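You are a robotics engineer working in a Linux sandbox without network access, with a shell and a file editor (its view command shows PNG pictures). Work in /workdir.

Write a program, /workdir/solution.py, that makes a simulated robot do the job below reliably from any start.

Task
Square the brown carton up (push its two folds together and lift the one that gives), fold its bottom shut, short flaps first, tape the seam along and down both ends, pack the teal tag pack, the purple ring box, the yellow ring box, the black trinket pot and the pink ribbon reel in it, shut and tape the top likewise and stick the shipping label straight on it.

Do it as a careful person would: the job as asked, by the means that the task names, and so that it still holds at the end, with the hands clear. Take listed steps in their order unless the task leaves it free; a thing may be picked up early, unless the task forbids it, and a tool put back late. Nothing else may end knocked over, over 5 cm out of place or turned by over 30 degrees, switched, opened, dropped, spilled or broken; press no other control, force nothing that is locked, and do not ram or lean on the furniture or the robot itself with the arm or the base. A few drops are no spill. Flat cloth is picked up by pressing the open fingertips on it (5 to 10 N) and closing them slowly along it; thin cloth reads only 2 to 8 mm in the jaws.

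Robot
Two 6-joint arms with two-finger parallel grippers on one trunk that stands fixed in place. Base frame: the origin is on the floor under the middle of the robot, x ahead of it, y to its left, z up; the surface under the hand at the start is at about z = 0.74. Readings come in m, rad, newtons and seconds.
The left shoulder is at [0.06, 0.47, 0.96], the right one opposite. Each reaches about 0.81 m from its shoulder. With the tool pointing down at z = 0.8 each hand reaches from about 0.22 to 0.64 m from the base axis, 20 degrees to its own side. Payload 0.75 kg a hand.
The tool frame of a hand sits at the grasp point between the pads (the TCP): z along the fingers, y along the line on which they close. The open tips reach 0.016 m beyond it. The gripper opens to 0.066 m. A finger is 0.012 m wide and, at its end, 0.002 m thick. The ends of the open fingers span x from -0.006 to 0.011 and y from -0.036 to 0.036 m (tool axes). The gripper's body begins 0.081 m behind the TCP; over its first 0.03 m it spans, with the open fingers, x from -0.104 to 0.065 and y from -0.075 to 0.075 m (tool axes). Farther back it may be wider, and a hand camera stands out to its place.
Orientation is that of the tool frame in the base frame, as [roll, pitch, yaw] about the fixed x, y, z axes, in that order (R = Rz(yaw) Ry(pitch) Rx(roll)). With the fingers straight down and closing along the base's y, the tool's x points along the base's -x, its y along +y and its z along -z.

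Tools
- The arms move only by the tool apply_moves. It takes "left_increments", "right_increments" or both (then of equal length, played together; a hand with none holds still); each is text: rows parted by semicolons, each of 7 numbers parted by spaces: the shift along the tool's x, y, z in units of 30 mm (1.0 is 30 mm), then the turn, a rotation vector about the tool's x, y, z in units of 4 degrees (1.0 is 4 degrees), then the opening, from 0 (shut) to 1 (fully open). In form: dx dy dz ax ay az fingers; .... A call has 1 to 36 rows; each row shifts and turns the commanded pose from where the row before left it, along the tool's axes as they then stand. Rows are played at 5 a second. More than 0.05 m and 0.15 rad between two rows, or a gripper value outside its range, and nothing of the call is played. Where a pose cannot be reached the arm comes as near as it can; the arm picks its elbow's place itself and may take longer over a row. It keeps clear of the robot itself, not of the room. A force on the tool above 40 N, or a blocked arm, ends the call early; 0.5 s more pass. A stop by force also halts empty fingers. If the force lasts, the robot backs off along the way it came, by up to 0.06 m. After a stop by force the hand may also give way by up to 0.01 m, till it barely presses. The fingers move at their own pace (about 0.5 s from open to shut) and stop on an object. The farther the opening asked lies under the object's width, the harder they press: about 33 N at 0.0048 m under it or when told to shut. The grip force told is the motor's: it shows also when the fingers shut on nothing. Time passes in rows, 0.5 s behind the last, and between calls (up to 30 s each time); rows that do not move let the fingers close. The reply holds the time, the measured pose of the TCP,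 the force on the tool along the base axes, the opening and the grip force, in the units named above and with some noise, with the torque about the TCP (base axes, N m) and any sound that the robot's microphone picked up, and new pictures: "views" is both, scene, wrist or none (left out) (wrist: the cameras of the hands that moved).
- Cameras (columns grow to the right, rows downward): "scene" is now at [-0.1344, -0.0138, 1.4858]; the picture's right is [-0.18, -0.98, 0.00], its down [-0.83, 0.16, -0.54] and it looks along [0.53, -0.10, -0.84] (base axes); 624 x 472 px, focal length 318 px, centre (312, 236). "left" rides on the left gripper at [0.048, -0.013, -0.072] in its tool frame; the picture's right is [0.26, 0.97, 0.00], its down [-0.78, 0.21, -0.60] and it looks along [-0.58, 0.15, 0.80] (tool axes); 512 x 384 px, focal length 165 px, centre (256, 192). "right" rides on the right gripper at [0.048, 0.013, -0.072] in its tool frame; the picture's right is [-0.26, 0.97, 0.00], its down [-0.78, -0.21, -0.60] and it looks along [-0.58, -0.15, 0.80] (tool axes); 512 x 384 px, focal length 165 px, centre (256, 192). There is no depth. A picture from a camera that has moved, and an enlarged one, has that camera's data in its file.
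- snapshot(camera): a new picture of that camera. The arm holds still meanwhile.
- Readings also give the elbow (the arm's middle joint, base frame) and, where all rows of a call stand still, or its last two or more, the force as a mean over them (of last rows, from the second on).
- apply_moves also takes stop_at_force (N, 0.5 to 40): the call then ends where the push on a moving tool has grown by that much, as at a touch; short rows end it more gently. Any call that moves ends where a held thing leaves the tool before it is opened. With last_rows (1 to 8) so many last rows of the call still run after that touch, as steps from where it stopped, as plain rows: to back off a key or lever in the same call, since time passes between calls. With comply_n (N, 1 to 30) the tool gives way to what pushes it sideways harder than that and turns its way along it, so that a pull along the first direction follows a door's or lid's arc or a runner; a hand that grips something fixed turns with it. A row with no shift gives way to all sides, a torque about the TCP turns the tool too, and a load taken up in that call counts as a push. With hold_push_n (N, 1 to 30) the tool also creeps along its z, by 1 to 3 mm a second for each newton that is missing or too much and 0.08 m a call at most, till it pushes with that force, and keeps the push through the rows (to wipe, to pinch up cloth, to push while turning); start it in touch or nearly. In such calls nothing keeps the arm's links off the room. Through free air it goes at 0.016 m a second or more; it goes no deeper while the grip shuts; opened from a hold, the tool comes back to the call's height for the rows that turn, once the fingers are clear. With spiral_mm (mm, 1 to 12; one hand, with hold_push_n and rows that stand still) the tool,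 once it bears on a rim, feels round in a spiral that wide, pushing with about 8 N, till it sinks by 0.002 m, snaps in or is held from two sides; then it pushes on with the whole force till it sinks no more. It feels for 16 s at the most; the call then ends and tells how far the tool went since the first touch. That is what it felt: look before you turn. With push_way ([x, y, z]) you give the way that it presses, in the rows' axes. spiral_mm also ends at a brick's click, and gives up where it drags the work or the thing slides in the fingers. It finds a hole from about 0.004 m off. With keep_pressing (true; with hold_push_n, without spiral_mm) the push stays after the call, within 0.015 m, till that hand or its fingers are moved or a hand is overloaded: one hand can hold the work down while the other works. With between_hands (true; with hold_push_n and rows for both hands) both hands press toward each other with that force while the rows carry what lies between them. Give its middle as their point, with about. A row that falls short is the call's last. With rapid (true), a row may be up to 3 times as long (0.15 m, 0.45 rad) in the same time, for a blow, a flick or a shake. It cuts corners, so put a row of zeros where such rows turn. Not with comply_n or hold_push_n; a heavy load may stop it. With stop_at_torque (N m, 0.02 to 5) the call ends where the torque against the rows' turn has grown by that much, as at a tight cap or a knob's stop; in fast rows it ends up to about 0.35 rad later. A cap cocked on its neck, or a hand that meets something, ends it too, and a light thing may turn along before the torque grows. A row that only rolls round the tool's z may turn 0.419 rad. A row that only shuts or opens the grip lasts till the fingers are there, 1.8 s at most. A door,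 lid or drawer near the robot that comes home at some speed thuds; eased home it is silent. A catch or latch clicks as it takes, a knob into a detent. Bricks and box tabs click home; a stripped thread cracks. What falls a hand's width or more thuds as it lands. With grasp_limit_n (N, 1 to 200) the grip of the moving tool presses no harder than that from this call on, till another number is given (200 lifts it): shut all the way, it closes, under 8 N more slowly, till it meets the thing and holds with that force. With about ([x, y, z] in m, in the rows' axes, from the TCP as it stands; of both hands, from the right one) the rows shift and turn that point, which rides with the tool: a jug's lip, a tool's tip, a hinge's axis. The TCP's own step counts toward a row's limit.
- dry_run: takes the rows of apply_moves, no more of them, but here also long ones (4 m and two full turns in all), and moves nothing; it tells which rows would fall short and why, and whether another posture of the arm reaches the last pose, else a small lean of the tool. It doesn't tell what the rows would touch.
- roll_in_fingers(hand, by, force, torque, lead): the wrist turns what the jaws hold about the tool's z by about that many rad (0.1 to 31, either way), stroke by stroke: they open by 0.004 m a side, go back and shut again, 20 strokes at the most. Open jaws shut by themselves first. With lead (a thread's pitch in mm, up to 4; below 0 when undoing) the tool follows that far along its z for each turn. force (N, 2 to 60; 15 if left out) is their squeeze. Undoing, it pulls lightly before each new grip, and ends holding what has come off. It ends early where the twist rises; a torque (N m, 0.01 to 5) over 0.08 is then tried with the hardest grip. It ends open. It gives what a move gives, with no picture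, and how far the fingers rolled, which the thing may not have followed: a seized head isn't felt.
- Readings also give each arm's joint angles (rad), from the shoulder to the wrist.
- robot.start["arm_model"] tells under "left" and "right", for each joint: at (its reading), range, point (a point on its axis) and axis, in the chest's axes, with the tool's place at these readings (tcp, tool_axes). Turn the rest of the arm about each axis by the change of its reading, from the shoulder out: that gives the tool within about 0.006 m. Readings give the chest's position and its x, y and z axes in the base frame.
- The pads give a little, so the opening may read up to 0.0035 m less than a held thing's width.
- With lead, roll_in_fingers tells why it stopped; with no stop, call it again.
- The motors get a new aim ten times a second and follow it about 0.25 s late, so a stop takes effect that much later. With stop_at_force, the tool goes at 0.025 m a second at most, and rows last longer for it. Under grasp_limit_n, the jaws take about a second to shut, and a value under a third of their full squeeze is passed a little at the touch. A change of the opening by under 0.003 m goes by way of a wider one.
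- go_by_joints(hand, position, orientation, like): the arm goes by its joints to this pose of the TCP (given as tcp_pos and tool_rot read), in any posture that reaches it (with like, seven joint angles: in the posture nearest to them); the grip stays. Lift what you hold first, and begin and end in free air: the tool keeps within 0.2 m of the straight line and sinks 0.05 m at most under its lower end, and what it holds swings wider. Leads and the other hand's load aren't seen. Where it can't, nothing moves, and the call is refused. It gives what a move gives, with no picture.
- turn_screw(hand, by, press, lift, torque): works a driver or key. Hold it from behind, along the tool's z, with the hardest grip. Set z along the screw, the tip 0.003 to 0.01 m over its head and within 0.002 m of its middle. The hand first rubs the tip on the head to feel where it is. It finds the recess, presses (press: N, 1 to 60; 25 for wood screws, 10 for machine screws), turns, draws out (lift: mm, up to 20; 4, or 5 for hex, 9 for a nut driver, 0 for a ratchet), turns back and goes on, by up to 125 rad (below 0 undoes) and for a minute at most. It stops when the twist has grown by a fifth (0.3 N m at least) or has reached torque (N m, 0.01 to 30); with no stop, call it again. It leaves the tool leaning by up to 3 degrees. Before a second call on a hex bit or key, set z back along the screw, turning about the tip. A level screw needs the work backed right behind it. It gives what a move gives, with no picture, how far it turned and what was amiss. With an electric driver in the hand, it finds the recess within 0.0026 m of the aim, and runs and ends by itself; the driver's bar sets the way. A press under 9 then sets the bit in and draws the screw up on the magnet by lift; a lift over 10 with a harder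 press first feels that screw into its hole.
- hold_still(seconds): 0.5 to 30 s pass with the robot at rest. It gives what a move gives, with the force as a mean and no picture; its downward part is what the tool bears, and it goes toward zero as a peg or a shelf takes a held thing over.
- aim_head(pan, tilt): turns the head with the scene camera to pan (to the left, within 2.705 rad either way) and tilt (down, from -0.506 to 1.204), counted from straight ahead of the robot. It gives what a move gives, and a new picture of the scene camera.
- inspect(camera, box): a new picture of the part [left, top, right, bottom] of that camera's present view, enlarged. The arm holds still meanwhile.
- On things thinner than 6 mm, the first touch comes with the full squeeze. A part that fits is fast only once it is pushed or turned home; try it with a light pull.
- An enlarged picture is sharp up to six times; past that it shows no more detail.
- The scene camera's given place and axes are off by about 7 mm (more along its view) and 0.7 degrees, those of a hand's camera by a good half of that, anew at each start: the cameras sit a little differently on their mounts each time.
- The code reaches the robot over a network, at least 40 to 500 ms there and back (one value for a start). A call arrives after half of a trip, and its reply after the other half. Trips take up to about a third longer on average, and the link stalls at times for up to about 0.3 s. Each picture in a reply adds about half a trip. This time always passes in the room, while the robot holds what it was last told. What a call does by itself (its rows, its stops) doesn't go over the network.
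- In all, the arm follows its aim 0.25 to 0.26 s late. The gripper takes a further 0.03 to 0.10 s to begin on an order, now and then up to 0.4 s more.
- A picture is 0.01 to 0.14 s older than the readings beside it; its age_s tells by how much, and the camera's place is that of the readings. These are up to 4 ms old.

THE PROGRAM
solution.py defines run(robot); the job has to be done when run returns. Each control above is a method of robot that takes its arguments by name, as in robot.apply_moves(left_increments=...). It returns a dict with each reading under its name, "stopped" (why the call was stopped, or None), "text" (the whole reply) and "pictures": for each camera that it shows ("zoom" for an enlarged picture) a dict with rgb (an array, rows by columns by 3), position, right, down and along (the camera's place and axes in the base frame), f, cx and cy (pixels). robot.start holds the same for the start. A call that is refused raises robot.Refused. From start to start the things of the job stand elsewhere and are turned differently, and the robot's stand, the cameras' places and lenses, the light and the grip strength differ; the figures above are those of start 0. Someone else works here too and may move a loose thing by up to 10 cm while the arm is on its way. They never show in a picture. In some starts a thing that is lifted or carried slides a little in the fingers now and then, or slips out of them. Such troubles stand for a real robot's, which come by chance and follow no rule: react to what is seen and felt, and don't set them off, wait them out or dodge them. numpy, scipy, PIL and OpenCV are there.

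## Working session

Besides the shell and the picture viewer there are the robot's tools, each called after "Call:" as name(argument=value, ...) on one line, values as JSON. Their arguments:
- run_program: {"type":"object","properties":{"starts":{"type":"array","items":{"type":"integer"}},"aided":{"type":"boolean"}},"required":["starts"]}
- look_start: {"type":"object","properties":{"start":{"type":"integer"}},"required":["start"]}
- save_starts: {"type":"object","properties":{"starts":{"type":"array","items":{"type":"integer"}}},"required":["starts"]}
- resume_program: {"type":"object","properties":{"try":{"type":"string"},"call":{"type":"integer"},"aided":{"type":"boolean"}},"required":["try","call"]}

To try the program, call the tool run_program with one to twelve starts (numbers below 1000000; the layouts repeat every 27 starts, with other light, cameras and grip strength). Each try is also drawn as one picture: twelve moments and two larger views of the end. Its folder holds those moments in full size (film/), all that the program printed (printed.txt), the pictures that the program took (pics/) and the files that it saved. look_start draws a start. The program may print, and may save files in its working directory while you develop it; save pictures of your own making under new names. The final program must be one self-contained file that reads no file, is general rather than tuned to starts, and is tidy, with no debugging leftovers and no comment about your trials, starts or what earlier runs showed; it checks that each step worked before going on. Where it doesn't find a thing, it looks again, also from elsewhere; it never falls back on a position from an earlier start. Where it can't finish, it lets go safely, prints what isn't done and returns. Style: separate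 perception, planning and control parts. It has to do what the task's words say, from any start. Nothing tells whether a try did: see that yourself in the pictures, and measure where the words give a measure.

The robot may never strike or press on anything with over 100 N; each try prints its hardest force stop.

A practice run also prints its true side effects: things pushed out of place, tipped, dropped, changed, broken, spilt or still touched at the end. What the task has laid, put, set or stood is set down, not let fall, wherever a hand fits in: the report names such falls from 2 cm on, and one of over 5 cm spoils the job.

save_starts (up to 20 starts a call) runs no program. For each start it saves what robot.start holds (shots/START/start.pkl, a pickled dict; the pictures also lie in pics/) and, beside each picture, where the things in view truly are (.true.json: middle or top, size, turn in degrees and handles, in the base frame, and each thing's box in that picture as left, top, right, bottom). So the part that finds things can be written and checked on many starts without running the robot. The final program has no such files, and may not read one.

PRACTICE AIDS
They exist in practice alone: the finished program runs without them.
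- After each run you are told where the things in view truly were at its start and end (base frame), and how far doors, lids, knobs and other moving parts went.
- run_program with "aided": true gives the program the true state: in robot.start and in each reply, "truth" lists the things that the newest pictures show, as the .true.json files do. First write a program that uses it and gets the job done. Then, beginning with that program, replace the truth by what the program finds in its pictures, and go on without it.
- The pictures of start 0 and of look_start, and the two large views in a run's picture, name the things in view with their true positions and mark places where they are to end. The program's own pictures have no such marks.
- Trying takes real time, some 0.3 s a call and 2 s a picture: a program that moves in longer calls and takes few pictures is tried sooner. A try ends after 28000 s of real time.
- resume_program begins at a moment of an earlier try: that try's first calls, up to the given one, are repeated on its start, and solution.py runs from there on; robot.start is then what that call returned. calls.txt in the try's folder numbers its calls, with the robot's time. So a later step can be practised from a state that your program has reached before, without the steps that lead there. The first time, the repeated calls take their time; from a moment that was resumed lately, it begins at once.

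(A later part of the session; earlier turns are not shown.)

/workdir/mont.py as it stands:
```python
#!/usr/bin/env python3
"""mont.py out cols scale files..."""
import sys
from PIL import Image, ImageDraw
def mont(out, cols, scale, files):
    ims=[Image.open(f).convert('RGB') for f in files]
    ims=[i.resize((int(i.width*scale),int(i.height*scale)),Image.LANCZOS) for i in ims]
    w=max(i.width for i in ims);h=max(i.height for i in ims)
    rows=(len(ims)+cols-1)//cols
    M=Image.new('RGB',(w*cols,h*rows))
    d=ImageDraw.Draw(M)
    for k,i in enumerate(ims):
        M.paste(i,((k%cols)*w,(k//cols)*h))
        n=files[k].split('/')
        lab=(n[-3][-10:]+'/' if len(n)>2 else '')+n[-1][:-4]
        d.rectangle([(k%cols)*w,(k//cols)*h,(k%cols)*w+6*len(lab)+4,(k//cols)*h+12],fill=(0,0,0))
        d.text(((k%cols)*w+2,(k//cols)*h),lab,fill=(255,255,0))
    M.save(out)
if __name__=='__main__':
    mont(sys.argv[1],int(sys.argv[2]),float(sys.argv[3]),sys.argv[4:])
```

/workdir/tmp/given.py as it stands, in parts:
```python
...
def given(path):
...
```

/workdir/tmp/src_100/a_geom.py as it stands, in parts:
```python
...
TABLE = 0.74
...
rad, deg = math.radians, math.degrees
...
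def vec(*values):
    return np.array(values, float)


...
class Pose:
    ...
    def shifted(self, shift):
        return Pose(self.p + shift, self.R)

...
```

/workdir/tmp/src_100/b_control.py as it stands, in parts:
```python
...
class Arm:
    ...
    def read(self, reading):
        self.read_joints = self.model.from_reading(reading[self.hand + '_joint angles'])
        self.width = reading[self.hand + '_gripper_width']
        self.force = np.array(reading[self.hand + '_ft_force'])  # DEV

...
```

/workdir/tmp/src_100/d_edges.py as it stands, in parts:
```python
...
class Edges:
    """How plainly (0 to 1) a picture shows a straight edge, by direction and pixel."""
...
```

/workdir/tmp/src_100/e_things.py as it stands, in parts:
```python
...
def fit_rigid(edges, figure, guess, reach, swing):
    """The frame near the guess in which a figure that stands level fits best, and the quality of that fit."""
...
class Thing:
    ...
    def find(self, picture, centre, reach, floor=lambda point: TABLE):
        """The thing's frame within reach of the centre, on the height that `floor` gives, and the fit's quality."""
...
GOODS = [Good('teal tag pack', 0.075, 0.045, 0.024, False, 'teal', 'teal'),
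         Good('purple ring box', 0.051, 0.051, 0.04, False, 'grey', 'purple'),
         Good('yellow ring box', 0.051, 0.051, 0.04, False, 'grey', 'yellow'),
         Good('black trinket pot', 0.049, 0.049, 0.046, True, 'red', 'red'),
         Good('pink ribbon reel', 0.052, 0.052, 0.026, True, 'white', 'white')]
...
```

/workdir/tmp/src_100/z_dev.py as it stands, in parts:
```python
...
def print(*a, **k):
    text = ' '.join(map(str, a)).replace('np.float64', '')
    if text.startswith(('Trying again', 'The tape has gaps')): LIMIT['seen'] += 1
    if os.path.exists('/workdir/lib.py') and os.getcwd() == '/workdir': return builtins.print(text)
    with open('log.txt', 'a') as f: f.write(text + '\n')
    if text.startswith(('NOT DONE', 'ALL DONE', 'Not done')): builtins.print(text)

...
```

```bash
cd /workdir && P=runs/100_start87/pics; ./mont.py tmp/m.png 4 0.8 $P/393_zoom.png $P/397_right.png $P/399_zoom.png $P/403_right.png $P/406_zoom.png $P/410_right.png $P/412_zoom.png $P/416_right.png; sed -n '/^class Good/,/^GOODS/p' src/e_things.py; sed -n '/^class Thing/,/^class Good/p' src/e_things.py; cat tmp/given.py
```

```text
class Good(Thing):
    """A thing to be packed. Its frame is under its middle, with x across its width."""

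    def __init__(self, name, length, width, height, is_round, middle, rim):
        top = Figure.ring(height * Z, width / 2) if is_round else Figure.oblong(width, length, height)
        if middle != rim:
            top += Figure.oblong(width - 0.008, length - 0.008, height)
        super().__init__(name, top, height, width / 2, middle, rim, 0.012, 0 if is_round else math.pi / 2)
        self.width, self.opening = width, min(OPEN, width + 0.014)
        self.body = (Figure.drum(height / 2 * Z, width / 2, height / 2) if is_round else
                     Figure.block(vec(-width / 2, -length / 2, 0), vec(width / 2, length / 2, height)))
        self.plain_fit = 0.36 if is_round else 0.43 if length == width else 0.53  # more than its body fits where it isn't
        self.turns = np.arange(0, 360, 15 if is_round else 90 if length == width else 180)  # that leave it the same

    def is_at(self, picture, frame, reach, least):
        """Whether a near view shows the good's body within reach of the frame, with a fit of at least that quality."""
        found, quality = fit_rigid(Edges(picture), self.body, frame, reach, rad(10))
        keep(picture, 'g%04d' % DEV['n']) if DEV['pics'] else 0; note_thing(self, found, quality, 0); print('   off', (frame.local(found.p) * 1000).round())  # DEV
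        return quality > least and found.gap(frame)[0] < reach


GOODS = [Good('teal tag pack', 0.075, 0.045, 0.024, False, 'teal', 'teal'),
class Thing:
    """A rigid thing that stands level, known by its figure and by a patch of colour on its top, over its frame's origin."""

    def __init__(self, name, figure, height, radius, middle, rim, slack, swing, sure_fit=0.4):
        self.name, self.figure, self.height, self.sure_fit = name, figure, height, sure_fit
        self.radius, self.middle, self.rim = radius, middle, rim
        self.slack, self.swing = slack, swing  # how far the thing may be from the patch, and turned from the base axes

    def patches(self, picture, centre, reach):
        """Places with the one colour in the middle, the other at the rim and none of it beyond: (strength, point)."""
        step = 0.003
        points = grid(Pose(centre), (-reach, reach), (-reach, reach), step)
        rgb = picture.sample(points) * picture.gains
        inside, around = likeness(rgb, self.middle) * picture.shows(points), likeness(rgb, self.rim)
        size = self.radius / step
        score = (band_mean(inside, 0, 0.65 * size) * band_mean(around, 0.8 * size, 1.1 * size)
                 * (1 - band_mean(around, 2 * size, 2.4 * size)) ** 3)
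        peaks = np.argwhere((score == ndimage.maximum_filter(score, 9)) & (score > max(0.06, 0.3 * score.max())))
        return sorted(((score[i, j], points[i, j]) for i, j in peaks), key=lambda patch: -patch[0])[:3]

    def find(self, picture, centre, reach, floor=lambda point: TABLE):
        """The thing's frame within reach of the centre, on the height that `floor` gives, and the fit's quality."""
        edges, results = Edges(picture), [(0, None, 0.0)]
        for strength, point in self.patches(picture, vec(*centre[:2], floor(centre) + self.height), reach + 0.04):
            frame, quality = fit_rigid(edges, self.figure, level(*point[:2], 0, floor(point)), self.slack, self.swing)
            results.append(((quality > self.sure_fit) + quality * strength ** 0.3, frame, quality))
            note_thing(self, frame, quality, strength)  # DEV
        return max(results, key=lambda result: result[0])[1:]


class Good(Thing):
import json,glob
def given(path):
    d=json.load(open(path[:-4]+'.json')); d['rgb']=cv2.imread(path)[...,::-1].copy()
    pic=Picture.given(d)
    base=sorted(glob.glob(os.path.dirname(path)+'/*zoom.png'))[:3]
    if path.endswith('zoom.png'):
        table = grid(level(0, 0, 0), (0.3, 0.6), (-0.6, 0), 0.004); cols=[]
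        for b in base:
            e=json.load(open(b[:-4]+'.json')); e['rgb']=cv2.imread(b)[...,::-1].copy(); p=Picture.given(e); cols.append(p.sample(table)[p.shows(table)])
        c=np.concatenate(cols); pic.gains=Eyes.TABLE_COLOUR/np.median(c[c[:,0]>1.2*c[:,2]],0)
    return pic
DEV['pics']=False
```

View /workdir/tmp/m.png

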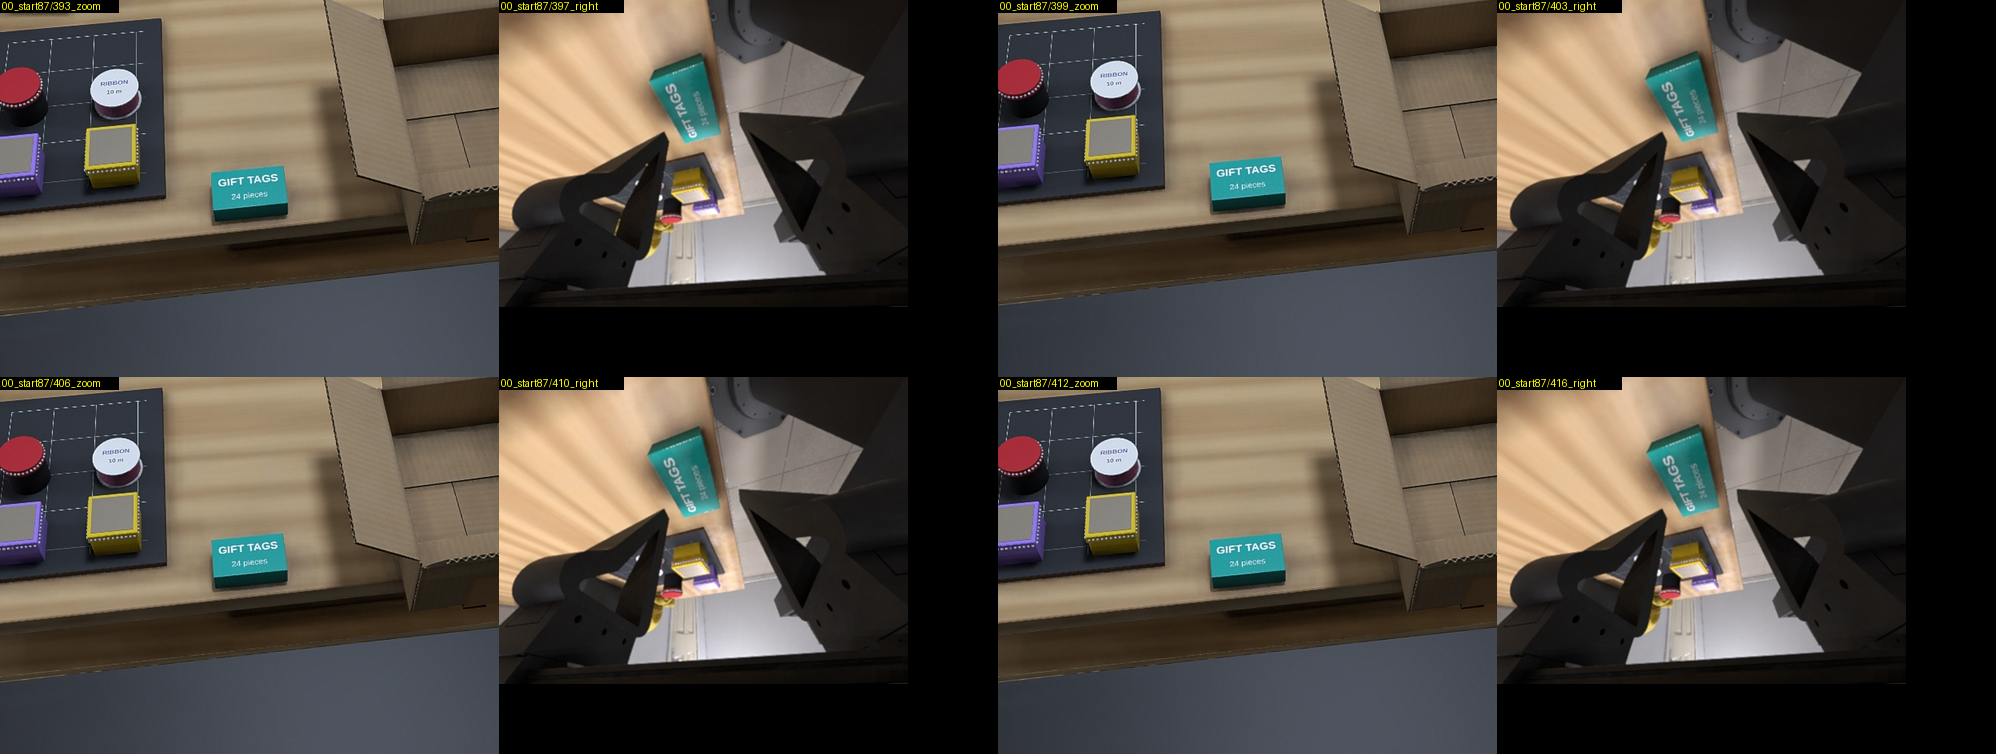

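```bash
cd /workdir && sed -n 95,206p src/d_edges.py; cat py; cat runs/100_start87/pics/397_right.json
```

```text
    def spread(self, pixels):
        """The map with each edge widened by so many pixels a side, less what chance gives."""
        size = 2 * round(pixels) + 1
        return self.known * np.array([cv2.blur(cv2.dilate(way, np.ones((size, size))), (size, size)) - self.CHANCE
                                      for way in self.sharp])

    def read(self, table, x, y, tangents):
        """The table's values at the pixels, for edges in these directions; nought outside the picture."""
        way = np.round(np.arctan2(tangents[..., 1], tangents[..., 0]) * self.WAYS / math.pi).astype(int) % self.WAYS
        height, width = self.known.shape[1:]
        inside = (x >= 0) & (x < width) & (y >= 0) & (y < height)
        return np.take(table, ((way * height + y.astype(int)) * width + x.astype(int)) * inside) * inside


class Match:
    """The values for which a shape (a function from values to a Figure) lies best on a picture's edges."""

    STEP, SPACING = 0.005, 0.007

    def __init__(self, edges, shape, guess, doubt):
        self.edges, self.picture, self.shape = edges, edges.picture, shape
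        self.guess, self.doubt = np.array(guess, float), np.array(doubt, float)
        self.values = self.guess.copy()
        figure = shape(self.guess)
        self.stations = figure.stations(self.SPACING)
        self.scale = self.picture.f / self.picture.pose.local(figure.lines.mean((0, 1)))[2]
        self.size = np.linalg.norm(np.ptp(figure.lines.reshape(-1, 3), axis=0)) / 2
        self.wide = edges.spread(0.6 * self.STEP * self.scale)
        self.quality = self.score = 0.0

    def view(self, values):
        """The figure's points, their lines' directions in the picture, and how much each point counts.

        Points that fall together in the picture share one count.
        """
        figure = self.shape(values)
        points, ends = figure.points(self.stations), figure.lines[self.stations[0]]
        run = self.picture.pixels(ends[:, 1]) - self.picture.pixels(ends[:, 0])
        tangents = run / (np.linalg.norm(run, axis=1, keepdims=True) + 1e-9)
        seen = ~figure.hides(points, self.picture.pose.p)
        pixels = self.picture.pixels(points[seen]) / (self.SPACING * self.scale)
        pairs = spatial.cKDTree(np.c_[pixels, 2 * tangents[seen] ** 2]).query_pairs(0.7, output_type='ndarray')
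        weight = np.zeros(len(points))
        weight[seen] = 1 / (1 + np.bincount(pairs.ravel(), minlength=seen.sum()))
        return points, tangents, weight

    def rough(self, values):
        """How well the lines lie near edges. Long lines count less than their length, as other things have long edges too."""
        points, tangents, weight = self.view(values)
        lengths = np.bincount(self.stations[0], weight)[self.stations[0]]
        return (self.edges.read(self.wide, *self.picture.pixels(points).T, tangents) - 0.3) @ (weight * np.sqrt(20 / (lengths + 4)))

    def places(self, reach, swing, count):
        """The best few values that differ from the guess by a level shift and a turn (the first three values)."""
        steps = np.arange(-round(reach / self.STEP), round(reach / self.STEP) + 1) * self.STEP
        shifts = np.stack(np.meshgrid(steps, steps, [0], indexing='ij'), -1) @ self.picture.pose.R
        turns = np.linspace(-swing, swing, 1 + 2 * math.ceil(swing / min(0.2, 2 * self.STEP / self.size)))
        scores = []
        for angle in turns:
            points, tangents, weight = self.view(self.guess + angle * np.eye(len(self.guess))[2])
            used = np.flatnonzero(weight)[::1 + np.count_nonzero(weight) // 200]
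            local = self.picture.pose.local(points[used]).T.astype(np.float32)[:, None, None]
            x, y, z = local + np.moveaxis(shifts, -1, 0).astype(np.float32)
            z = np.maximum(z, 0.01)
            x, y = (float(centre) + float(self.picture.f) * side / z for centre, side in zip(self.picture.centre, (x, y)))
            scores.append(self.edges.read(self.wide, x, y, tangents[used]) @ weight[used] * weight.sum() / weight[used].sum())
        scores = np.array(scores)
        peaks = np.argwhere(scores == ndimage.maximum_filter(scores, 5))
        best = peaks[np.argsort(-scores[tuple(peaks.T)])[:count]]
        return [np.r_[self.guess[:3] + (steps[i], steps[j], turns[k]), self.guess[3:]] for k, i, j in best
                if scores.max() - scores[k, i, j] <= 0.25 * abs(scores.max())]

    def scan(self, values, index, options):
        """The values with one of them set to the best of its options."""
        trials = np.tile(values, (len(options), 1))
        trials[:, index] = options
        offs = (options - self.guess[index]) / self.doubt[index]
        return trials[np.argmax([self.rough(trial) for trial in trials] - 0.6 * offs ** 2)]

    def refine(self, values):
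        """Draw the lines onto the nearest edges, looking less and less far to their sides."""
        sides = np.arange(-12, 12.1, 0.5)
        for window in np.geomspace(max(2.0, self.STEP * self.scale), 1.5, 12):
            points, tangents, weight = self.view(values)
            pixels, normals = self.picture.pixels(points), tangents[:, ::-1] * (-1, 1)
            weight = weight * self.edges.read(self.edges.known, *pixels.T, tangents)
            found = self.edges.read(self.edges.sharp, *(pixels.T[..., None] + normals.T[..., None] * sides), tangents[:, None])
            pull = found * np.exp(-0.5 * (sides / window) ** 2)
            miss = pull @ sides / (pull.sum(1) + 1e-6)
            trust = np.sqrt(weight * pull.max(1)) / (2 * window)
            slopes = np.transpose([((self.picture.pixels(self.shape(values + step).points(self.stations)) - pixels) * normals).sum(1)
                                   for step in 1e-3 * np.diag(self.doubt)]) / 1e-3
            change = np.linalg.lstsq(np.r_[slopes * trust[:, None], np.eye(len(values))],
                                     np.r_[1.3 * miss * trust, (self.guess - values) / self.doubt], rcond=None)[0]
            values = values + change * self.doubt
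        plain = (found * np.exp(-0.5 * (sides / max(2.0, 0.002 * self.scale)) ** 2)).max(1)
        return values, (plain - Edges.CHANCE) @ weight, plain @ weight / (weight.sum() + 10)

    def solve(self, starts=None, scanned=None):
        """Refine from each start, trying the options in {index: options} on the way, and keep the best."""
        results = []
        for values in [self.guess] if starts is None else starts:
            for _ in range(2 if scanned else 1):
                for index, options in (scanned or {}).items():
                    values = self.scan(values, index, options)
                values, score, quality = self.refine(values)
            results.append((values, score, quality))
        self.values, self.score, self.quality = max(results, key=lambda result: result[1])
        return self


#!/bin/bash
# py : run stdin as python with the library loaded
cd /workdir; (echo "import sys; sys.path.insert(0,'/workdir'); from lib import *
def ck(p): return unplain(pickle.load(open('/workdir/runs/'+p+'.pkl','rb')))"; cat) > tmp/_py$$.py; python3 tmp/_py$$.py; rm tmp/_py$$.py
{"position": [0.2973, -0.0961, 0.8688], "right": [-0.95, 0.3009, 0.0837], "down": [0.2563, 0.5977, 0.7597], "along": [0.1785, 0.7432, -0.6448], "f": 165.0, "cx": 256.0, "cy": 192.0, "age_s": 0.036}
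```

```bash
cd /workdir && sed -n '/^def fit_rigid/,/^$/p' src/e_things.py src/d_edges.py; sed -n 1,219p src/c_cameras.py
```

```text
def fit_rigid(edges, figure, guess, reach, swing):
    """The frame near the guess in which a figure that stands level fits best, and the quality of that fit."""
    match = Match(edges, lambda values: figure.placed(level(*values, guess.p[2])),
                  (*guess.p[:2], guess.yaw), (reach + 0.01, reach + 0.01, swing + 0.001))
    match.solve(match.places(reach, swing, 2))
    note(match, quiet=True)  # DEV
    return level(*match.values, guess.p[2]), match.quality

# ======================================================================================
# Perception: pictures, and the calibration of cameras and joints against one another
# ======================================================================================

class Picture:
    """An image with the pose (x right, y down, z along) and lens of the camera that took it."""

    def __init__(self, rgb, pose, f, centre, gains=None, arms=()):
        self.rgb, self.pose, self.f, self.centre, self.gains = rgb, pose, f, np.array(centre, float), gains
        self.arms = arms  # points along the robot's forearms and hands

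    @classmethod
    def given(cls, data):
        axes = Rotation.from_matrix(np.column_stack([data['right'], data['down'], data['along']]))
        return cls(np.asarray(data['rgb']), Pose(data['position'], axes.as_matrix()), data['f'],
                   (data['cx'], data['cy']))

    def pixels(self, points):
        """Where the points show; far outside the image for those behind the camera."""
        local = self.pose.local(points)
        return self.centre + self.f * local[..., :2] / np.maximum(local[..., 2:], 1e-3)

    def shows(self, points, border=2):
        pixels = self.pixels(points)
        return np.all((pixels > border) & (pixels < np.array(self.rgb.shape[1::-1]) - border), -1)

    def sample(self, points):
        """Colours at an image-shaped array of points."""
        pixels = np.clip(self.pixels(points) - 0.5, -10, 5000).astype(np.float32)
        return cv2.remap(self.rgb, pixels[..., 0], pixels[..., 1], cv2.INTER_LINEAR, borderMode=cv2.BORDER_REPLICATE)


def grid(frame, xs, ys, step):
    """Points on a frame's x-y plane: x along the columns, y down the rows."""
    x, y = np.meshgrid(np.arange(*xs, step), np.arange(*ys, step))
    return frame.at(np.stack([x, y, np.zeros_like(x)], -1))


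class Features:
    """SIFT features of a picture, taken after warping it onto a plane so that all views look alike."""

    STEP = 0.0012

    def __init__(self, picture, points):
        grey = cv2.cvtColor(picture.sample(points), cv2.COLOR_RGB2GRAY)
        keys, codes = cv2.SIFT_create(600, contrastThreshold=0.02).detectAndCompute(
            grey, picture.shows(points, 4).astype(np.uint8))
        small = [i for i, key in enumerate(keys) if key.size < 14]
        self.spots = np.array([keys[i].pt for i in small], np.float32).reshape(-1, 2)
        self.angles = np.array([keys[i].angle for i in small])
        self.sizes = np.array([keys[i].size for i in small])
        if small:
            self.codes = np.sqrt(codes[small] / codes[small].sum(1, keepdims=True))
            places = points[0, 0] + self.spots @ np.array([points[0, 1] - points[0, 0], points[1, 0] - points[0, 0]])
            self.flat = (picture.pixels(places) - picture.centre) / picture.f

    def matches(self, other, slack):
        """Index pairs of features that look alike and agree with one plane to within `slack`."""
        if min(len(self.spots), len(other.spots)) < 8:
            return []
        unlike = 2 - 2 * self.codes @ other.codes.T
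        i, j = np.nonzero(unlike < 0.32)
        fits = ((np.linalg.norm(self.spots[i] - other.spots[j], axis=1) < 0.09 / self.STEP)
                & (np.abs(wrap(self.angles[i] - other.angles[j], 360)) < 25)
                & (np.abs(np.log(self.sizes[i] / other.sizes[j])) < 0.4))
        table = np.full(unlike.shape, 4, np.float32)
        table[i[fits], j[fits]] = unlike[i[fits], j[fits]]
        i, j = np.arange(len(table)), table.argmin(1)
        best, second = np.partition(table, 1, axis=1)[:, :2].T
        clear = (table.argmin(0)[j] == i) & (best < 0.16) & (best < 0.5 * second)
        i, j = i[clear], j[clear]
        if len(i) < 8:
            return []
        agree = cv2.findHomography(self.spots[i], other.spots[j], cv2.RANSAC, slack / self.STEP)[1]
        return list(zip(i[agree[:, 0] > 0], j[agree[:, 0] > 0])) if agree is not None and agree.sum() >= 7 else []


def feature_tracks(pictures):
    """Sightings of points common to several pictures: (picture index, track index, ray slopes)."""
    upright = Pose((0.63, 0, TABLE), tool_axes(vec(0.87, 0, -0.5), vec(-0.5, 0, -0.87)))
    level = Pose((0, 0, TABLE + 0.015), tool_axes(-Z, -X))
    planes = [(grid(upright, (-0.25, 0.5), (-0.42, 0.06), Features.STEP), 0.003),
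              (grid(level, (-0.38, 0.6), (-0.72, -0.2), Features.STEP), 0.01)]
    sightings, links = {}, []
    for plane, (points, slack) in enumerate(planes):
        found = [Features(picture, points) for picture in pictures]
        for a, b in zip(*np.triu_indices(len(found), 1)):
            for pair in found[a].matches(found[b], slack):
                keys = [(view, plane, *found[view].flat[k].round(5)) for view, k in zip((a, b), pair)]
                links.append([sightings.setdefault(key, len(sightings)) for key in keys])
    if not links:
        raise Trouble('the cameras see nothing in common')
    graph = sparse.coo_matrix((np.ones(len(links)), np.transpose(links)), shape=(len(sightings),) * 2)
    track = sparse.csgraph.connected_components(graph, directed=False)[1]
    table = np.array(list(sightings))
    view = table[:, 0].astype(int)
    length = np.bincount(track)
    distinct = np.bincount(np.unique(np.c_[track, view], axis=0)[:, 0])
    keep = ((length >= 3) & (length == distinct))[track]
    return view[keep], np.unique(track[keep], return_inverse=True)[1], table[keep, 2:]


class Calibration:
    """Joint offsets and camera mounts, found by making the rays of all cameras meet."""

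    SPREAD = np.r_[np.tile([0.03] * 6 + [0.004] * 3 + [0.008] * 3, 2), [0.007] * 3, [0.012] * 3]

    def __init__(self):
        self.values = np.zeros(len(self.SPREAD))
        self.views = []  # (camera, its pose as given, joint readings)
        self.tracks = None
        self.touches = {}  # hand: (joint readings, a point of the tool, its true height)

    def offsets(self, hand):
        return self.values[12 * HANDS.index(hand):][:6]

    def true_pose(self, camera, given, read_joints):
        """Where a camera truly stood that was reported at `given`."""
        if camera == 'scene':
            return given @ nudge(self.values[24:])
        model = ARMS[camera]
        mount = model.tool(read_joints).inv() @ given @ nudge(self.values[12 * HANDS.index(camera) + 6:])
        return model.tool(read_joints + self.offsets(camera)) @ mount

    def misses(self, weight):
        """By what angle each ray misses the point where the rays of its track come nearest."""
        view, track, flat = self.tracks
        poses = [self.true_pose(*shot) for shot in self.views]
        origin = np.array([pose.p for pose in poses])[view]
        ray = np.einsum('nij,nj->ni', np.array([pose.R for pose in poses])[view], np.c_[flat, np.ones(len(flat))])
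        ray /= np.linalg.norm(ray, axis=1, keepdims=True)
        across = (np.eye(3) - ray[:, :, None] * ray[:, None, :]) * weight[:, None, None]
        gather = sparse.csr_matrix((np.ones(len(track)), (track, np.arange(len(track)))))
        normal = (gather @ across.reshape(-1, 9)).reshape(-1, 3, 3) + 1e-6 * np.eye(3)
        pull = gather @ np.einsum('nij,nj->ni', across, origin) + 1e-6 * vec(0.6, 0, 0.8)
        seen = np.linalg.solve(normal, pull[..., None])[track, :, 0] - origin
        return np.cross(ray, seen) / np.linalg.norm(seen, axis=1, keepdims=True)

    def fit(self):
        """Fit the values to the tracks and touches. Returns their doubt (m) at the tools."""
        def costs(values):
            self.values = values
            heights = [(ARMS[hand].tool(joints + self.offsets(hand)).at(point)[2] - height) / 0.001
                       for hand, (joints, point, height) in self.touches.items()]
            return np.r_[(self.misses(weight) * np.sqrt(weight)[:, None]).ravel() / 0.004, heights, values / self.SPREAD]

        weight, values = np.ones(len(self.tracks[0])), self.values
        for _ in range(10):
            now = costs(values)
            slopes = np.transpose([(costs(values + step) - now) / 1e-6 for step in 1e-6 * np.eye(len(values))])
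            self.values = values = values - np.linalg.lstsq(slopes, now, rcond=None)[0]
            miss = np.linalg.norm(self.misses(weight), axis=1)
            weight = 1 / (1 + (miss / (2 * np.median(miss))) ** 2)
        spread = np.sqrt(np.diag(np.linalg.inv(slopes.T @ slopes)))
        print('calibration', len(miss), np.bincount(self.tracks[0]), round(np.median(miss), 4), (0.4 * spread[[0, 1, 2, 12, 13, 14]].max() * 1000).round(1))  # DEV
        return 0.4 * spread[[0, 1, 2, 12, 13, 14]].max() + np.median(miss)


class Eyes:
    """Takes pictures whose camera poses are the true ones."""

    TABLE_COLOUR = vec(190, 150, 110)

    def __init__(self, driver):
        self.driver = driver
        self.calibration = Calibration()
        self.gains = {}  # for each camera, what gives the table its usual colour
        self.head = None

    def aim_head(self, pan, tilt):
        self.head = Picture.given(self.driver.call('aim_head', pan=pan, tilt=tilt)['pictures']['scene'])

    def raw(self, camera, box=None):
        """A shot as the robot reports it: (camera, picture, joint readings)."""
        if box is None:
            data = self.driver.call('snapshot', camera=camera)['pictures'][camera]
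        else:
            data = self.driver.call('inspect', camera=camera, box=box)['pictures']['zoom']
        joints = self.driver.arms[camera].read_joints if camera in HANDS else None
        return camera, Picture.given(data), joints

    def corrected(self, shot):
        camera, picture, joints = shot
        arms = [point for arm in self.driver.arms.values() for point in arm.model.spine(arm.joints)]
        return Picture(picture.rgb, self.calibration.true_pose(camera, picture.pose, joints), picture.f,
                       picture.centre, self.gains.get(camera), arms)

    def look(self, camera):
        return self.corrected(self.raw(camera))

    def box_around(self, point, radius):
        """The part of the head camera's view that holds a ball, shaped like the whole view."""
        head = self.corrected(('scene', self.head, None))
        size = np.array(head.rgb.shape[1::-1])
        half = np.minimum(size / size[1] * head.f * radius / head.pose.local(point)[2], size / 2)
        middle = np.clip(head.pixels(point), half, size - half)
        return [int(round(v)) for v in (*(middle - half), *(middle + half))]

    def zoom(self, point, radius):
        """An enlarged picture of the head camera around a point."""
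        return self.corrected(self.raw('scene', self.box_around(point, radius)))

    def learn(self, shots):
        """Calibrate by shots of the same things from many places. Returns the doubt (m) that is left."""
        self.calibration.views = [(camera, picture.pose, joints) for camera, picture, joints in shots]
        self.calibration.tracks = feature_tracks([picture for _, picture, _ in shots])
        table = grid(level(0, 0, 0), (0.3, 0.6), (-0.6, 0), 0.004)
        for name in ('scene', *HANDS):
            colours = np.concatenate([picture.sample(table)[picture.shows(table)] for camera, picture, _ in shots if camera == name])
            self.gains[name] = self.TABLE_COLOUR / np.median(colours[colours[:, 0] > 1.2 * colours[:, 2]], 0)
        return self.refit()

    def refit(self):
        doubt = self.calibration.fit()
        for hand, arm in self.driver.arms.items():
            arm.set_offsets(self.calibration.offsets(hand))
        return doubt
```

```bash
cd /workdir && ./py <<'EOF' 2>&1 | tail -40
exec(open('tmp/given.py').read())
import io,contextlib
P='runs/100_start87/pics/'
g=GOODS[0]
z=given(P+'393_zoom.png')
with contextlib.redirect_stdout(io.StringIO()):
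    f,q=g.find(z,vec(0.32,0.0,TABLE),0.13)
print(f.p,deg(f.yaw),q)
ims=[]
for n in ('397','403','410','416'):
    pic=given(P+n+'_right.png'); e=Edges(pic)
    for dz in (-0.02,-0.015,-0.01,-0.005,0,0.005,0.01,0.015,0.02):
        with contextlib.redirect_stdout(io.StringIO()):
            fr,q=fit_rigid(e,g.body,f.shifted(dz*Z),0.04,rad(10))
        print(n,dz,((fr.p-f.p)*1000).round(),round(deg(fr.yaw)),round(q,2))
EOF
```

```text
[ 0.3182 -0.0213  0.74  ] -0.5003755725659584 0.6503995377003712
397 -0.02 [ -1.  -3. -20.] -3 0.42
397 -0.015 [  3.  -5. -15.] -2 0.59
397 -0.01 [  2.  -6. -10.] -2 0.66
397 -0.005 [  0. -13.  -5.] -2 0.52
397 0 [ -2. -14.   0.] -1 0.5
397 0.005 [ -3. -11.   5.] 4 0.41
397 0.01 [ -5. -11.  10.] 3 0.4
397 0.015 [ -5. -12.  15.] 2 0.42
397 0.02 [  0. -13.  20.] -2 0.4
403 -0.02 [ -2.  -4. -20.] -2 0.43
403 -0.015 [  3.  -5. -15.] -2 0.61
403 -0.01 [  2.  -6. -10.] -2 0.65
403 -0.005 [  0. -12.  -5.] -2 0.52
403 0 [ -2. -14.   0.] -1 0.51
403 0.005 [ -3. -13.   5.] 5 0.39
403 0.01 [ -4. -12.  10.] 5 0.41
403 0.015 [ -4. -12.  15.] 4 0.37
403 0.02 [ -1. -13.  20.] -2 0.36
410 -0.02 [  3.  -4. -20.] -2 0.5
410 -0.015 [  3.  -5. -15.] -2 0.62
410 -0.01 [  2.  -6. -10.] -2 0.66
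410 -0.005 [  0. -12.  -5.] -2 0.51
410 0 [ -2. -14.   0.] -1 0.51
410 0.005 [ -3. -12.   5.] 5 0.4
410 0.01 [ -4. -11.  10.] 5 0.42
410 0.015 [ -4. -12.  15.] 5 0.37
410 0.02 [ -1. -13.  20.] 0 0.35
416 -0.02 [  1.  -4. -20.] -4 0.43
416 -0.015 [  3.  -5. -15.] -2 0.61
416 -0.01 [  2.  -6. -10.] -2 0.65
416 -0.005 [ 0. -7. -5.] -2 0.54
416 0 [ -1. -13.   0.] -1 0.5
416 0.005 [ -2. -13.   5.] 3 0.37
416 0.01 [ -4. -10.  10.] 5 0.4
416 0.015 [ -4. -11.  15.] 5 0.38
416 0.02 [ -1. -12.  20.] 0 0.38
```

```bash
cd /workdir && for s in 91 94; do ls runs/100_start$s/pics/*.png | xargs -n1 basename | sed 's/.png//; s/_right/r/; s/_left/l/; s/_zoom/z/' | tr '\n' ' '; echo; echo; done; awk '$2>985 && $2<1075' runs/100_start91/calls.txt | awk '{printf "%s:%s:%s ", $1,$2,substr($4,1,4)}'
```

```text
000l 000r 000_scene 001_scene 004l 005r 009l 010r 013l 014r 018l 019r 022l 023r 027l 028r 031z 032z 033z 034z 035z 037z 038z 039z 040z 041z 042z 043z 044z 045z 050z 061z 067z 082z 085z 098z 101z 109z 112z 120z 121z 122z 126z 145z 146z 148z 157z 159z 187z 188z 192r 198r 204r 206r 208r 210r 212r 214r 216r 218r 221r 223r 225r 227r 231r 234r 236r 242r 244r 246r 249r 251r 253r 255r 257r 259r 261r 274z 275z 277r 279z 280z 286z 300z 305z 319z 320z 321z 324z 331z 333z 347z 348z 349z 352l 362z 363z 366r 368z 369z 372r 382r 385z 386z 389l 398z 399z 403r 412r 415z 416z 419l 429z 430z 433r 442r 445z 446z 450l 459z 460z 463r 472r 476z 477z 480l 489z 490z 493r 503r 506z 508z 517z 519z 527z 529z 556z 557z 560r 570z 571z 572z 573z 576r 582r 590z 607z 608z 611r 618r 623r 625r 627r 629r 631r 633r 635r 637r 639r 641r 643r 647r 649r 651r 658r 660r 662r 664r 666r 668r 670r 672r 674r 676r 678r 691z 692z 695r 697z 698z 699z 704z 709z 712z 756z 757z 

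000l 000r 000_scene 001_scene 004l 005r 009l 010r 013l 014r 018l 019r 022l 023r 027l 028r 030z 031z 032z 033z 035z 036z 037z 038z 039z 040z 041z 042z 043z 044z 047z 058z 062z 073z 078z 094z 097z 110z 113z 121z 124z 132z 135z 154z 155z 157z 166z 168z 196z 197z 201r 207r 213r 215r 217r 219r 221r 223r 225r 227r 230r 232r 234r 236r 240r 243r 245r 251r 253r 255r 258r 260r 262r 264r 266r 268r 270r 283z 284z 287r 289z 290z 296z 310z 315z 329z 330z 331z 334z 341z 343z 357z 358z 359z 362l 371z 373z 376r 385r 388z 389z 393l 402z 403z 406r 416r 419z 420z 423r 432r 436z 437z 440l 449z 450z 453r 463r 466z 467z 470r 479r 483z 485z 494z 496z 504z 506z 533z 534z 537r 547z 548z 549z 550z 553r 559r 567z 584z 585z 589r 595r 600r 602r 604r 606r 608r 610r 612r 614r 616r 618r 622r 625r 627r 633r 635r 637r 639r 641r 643r 645r 647r 649r 651r 653r 655r 668z 669z 671r 673z 674z 675z 680z 685z 688z 732z 733z 

492:986.5:appl 493:987.6:appl 494:988.4:appl 495:993.0:appl 496:994.4:appl 497:995.8:appl 498:997.0:appl 499:1004.8:appl 500:1006.0:appl 501:1007.7:appl 502:1009.5:appl 503:1011.5:appl 504:1017.1:appl 505:1017.2:insp 506:1018.4:insp 507:1026.4:appl 508:1027.4:appl 509:1027.5:snap 510:1029.3:appl 511:1033.5:appl 512:1036.9:appl 513:1037.9:appl 514:1045.8:appl 515:1048.2:appl 516:1049.2:hold 517:1051.3:appl 518:1051.4:insp 519:1052.3:insp 520:1056.5:insp 521:1060.4:insp 522:1068.4:appl 523:1069.4:appl 524:1069.5:snap 525:1071.3:appl 
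```

```bash
cd /workdir && P=runs/100_start91/pics; Q=runs/100_start94/pics; ./mont.py tmp/m.png 4 0.7 $P/557_zoom.png $P/560_right.png $P/572_zoom.png $P/573_zoom.png $Q/534_zoom.png $Q/537_right.png $Q/549_zoom.png $Q/550_zoom.png
```

```text
(no output)
```

View /workdir/tmp/m.png

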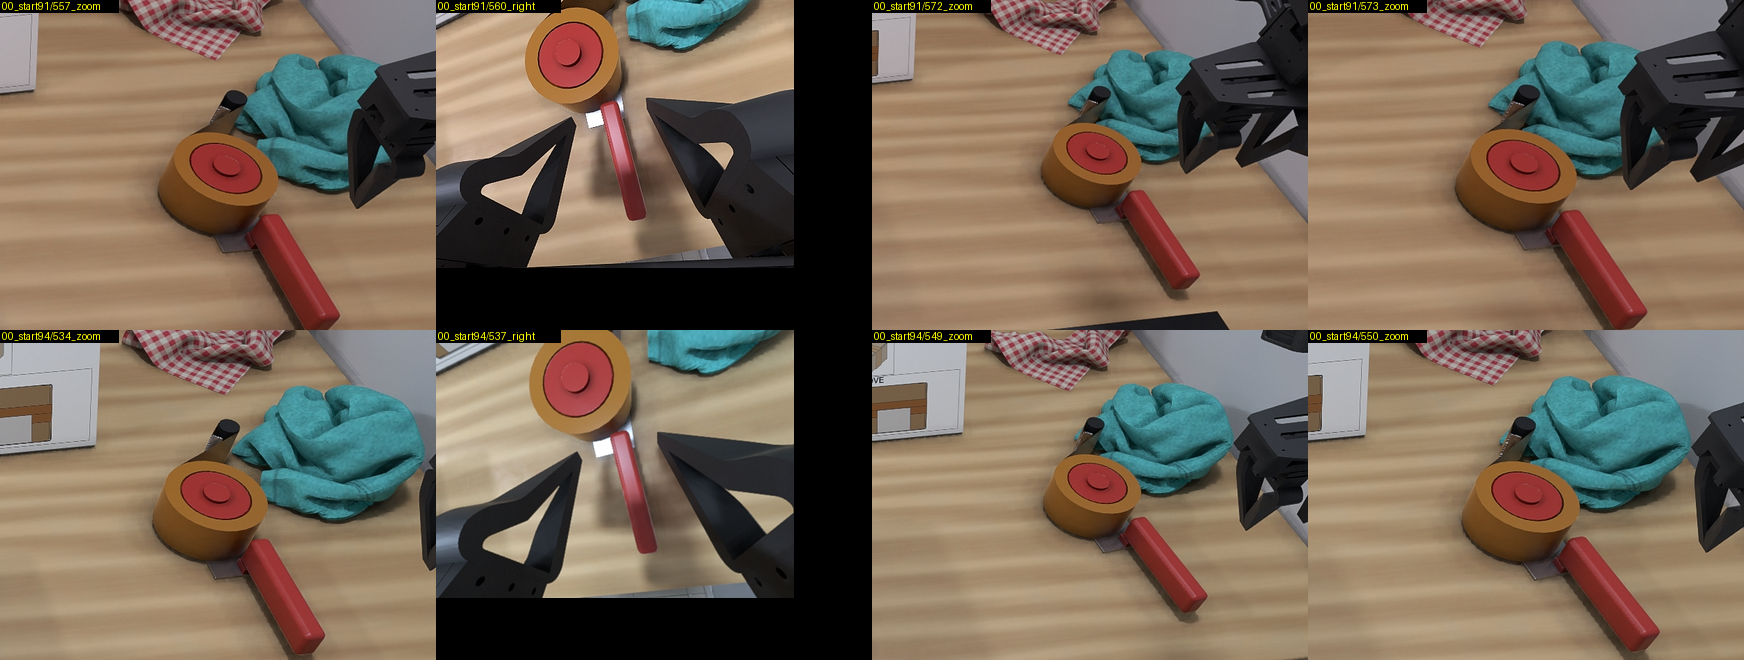

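```bash
cd /workdir && grep -H "left the tool" runs/09*_start*/printed.txt runs/100_start*/printed.txt runs/08[6-9]*_start*/printed.txt 2>/dev/null | grep -i "trying" | cut -c1-150; grep -n "force=9" runs/0[89]*_start*/solution.py | cut -d_ -f1 | sort | uniq -c | tail -30; cat src/n_gun.py; sed -n '/^def gun_pick/,/^def /p' src/m_plan.py
```

```text
runs/093_start54/printed.txt:Trying again, as a move ended early: stopped in row 14 (right hand): the held thing left the tool; the commanded pose is 
runs/093_start57/printed.txt:Trying again, as a move ended early: stopped in row 2 (left hand): the held thing left the tool; the commanded pose is no
runs/099_start82/printed.txt:Trying again, as a move ended early: stopped in row 9 (right hand): the held thing left the tool; the commanded pose is n
runs/100_start91/printed.txt:Trying again, as a move ended early: stopped in row 14 (right hand): the held thing left the tool; the commanded pose is 
runs/100_start94/printed.txt:Trying again, as a move ended early: stopped in row 14 (right hand): the held thing left the tool; the commanded pose is 
      1 runs/091
      1 runs/092
     12 runs/093
     12 runs/094
      1 runs/095
      1 runs/096
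      1 runs/097
      1 runs/098
     12 runs/099
class Roller:
    """Guides the roller of the tape gun in the right hand.

    Pressed, the gun gives in the fingers and the arm trails, so the hand's camera checks on it after every move.
    """

    def __init__(self, driver, eyes):
        self.driver, self.eyes, self.arm = driver, eyes, driver.right
        self.hold = GUN_HELD  # the gun's frame in the tool's, when it touches nothing
        self.give = np.zeros(3)  # how far the pressed roller has given way from there
        self.trim = np.zeros(3)  # how far the arm trails its aim at the roller
        self.depth = np.zeros(3)  # how far the face that it presses on lies from where it's expected
        self.arm.carry(GUN_WEIGHT, self.hold.at(GUN_CENTRE), self.hold.p)

    def look(self):
        """The gun's frame in the tool's."""
        for _ in range(2):
            seen, quality = gun_in_hand(self.eyes.look('right'), self.arm.pose)
            self.quality = quality  # DEV
            if quality > 0.42 and 0.018 < self.arm.width < 0.028:
                return seen
        raise Trouble('the tape gun does not sit right in the hand')

    def tool_for(self, gun):
        return gun.shifted(self.trim + self.depth) @ self.hold.shifted(self.give).inv()

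    def roll(self, gun, force=0 * Z):
        """Take the gun to a pose, pressing its roller on with the force. Returns the sounds that it made."""
        self.give, self.depth = self.give * force.any(), self.depth * force.any()
        self.driver.move({'right': self.tool_for(gun)}, speed=0.04, push={'right': force})
        seen = self.look()
        miss = self.arm.aim.at(seen.p) - self.arm.pose.at(seen.p) - self.trim
        if force.any():
            way = unit(force)
            self.give = seen.p - self.hold.p
            self.depth = way * np.clip((self.arm.pose.at(seen.p) - gun.p) @ way, -0.008, 0.008)
            miss -= way * (miss @ way)
        else:
            self.hold = seen
        self.trim = np.clip(self.trim + 0.7 * miss, -0.015, 0.015)
        self.told_roll(gun, force, seen)  # DEV
        return self.driver.heard

    def press(self, gun, force):
        """Press until tape is heard to come off the roll, which is returned, or until the gun gives no further."""
        for _ in range(4):
            given = self.give
            if 'rip' in self.roll(gun, force):
                return True
            if np.linalg.norm(self.give - given) < 0.003:
                break
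        return False

    def lift_off(self):
        """Draw the gun off what it presses on, and out to the right."""
        away = -0.015 * unit(self.arm.push) if self.arm.push.any() else 0 * Z
        free = self.arm.model.tool(self.arm.model.carried(self.arm.posture, self.arm.aim.R @ self.give + away))
        self.give, self.depth = np.zeros((2, 3))
        self.driver.go({'right': [free, free.shifted(vec(0, -0.14, 0.04))]}, speed=0.05)


def gun_pick(gun):
    """The right arm's posture for gripping the lying gun's handle, with the big camera over the handle's end."""
    model = ARMS['right']
    options = []
    for slope, askew in itertools.product(range(52, 72), (0, 2, -2)):
        grip = Pose((-0.188, 0.033, 0.003), turn(Z, rad(askew)) @ tool_axes(vec(cos(slope), 0, -sin(slope)), -Y))
        options += [(min(model.margin(q), 0.5) - 0.002 * slope - 0.08 * abs(askew) + 0.05 * (q[4] > 0), q)
                    for q in model.postures(gun @ GUN_LYING @ grip) if model.margin(q) > 0]
    if not options:
        raise Trouble('the tape gun is out of reach')
    return max(options, key=lambda option: option[0])[1]


def gun_fetch(gun, home, obstacles):
```

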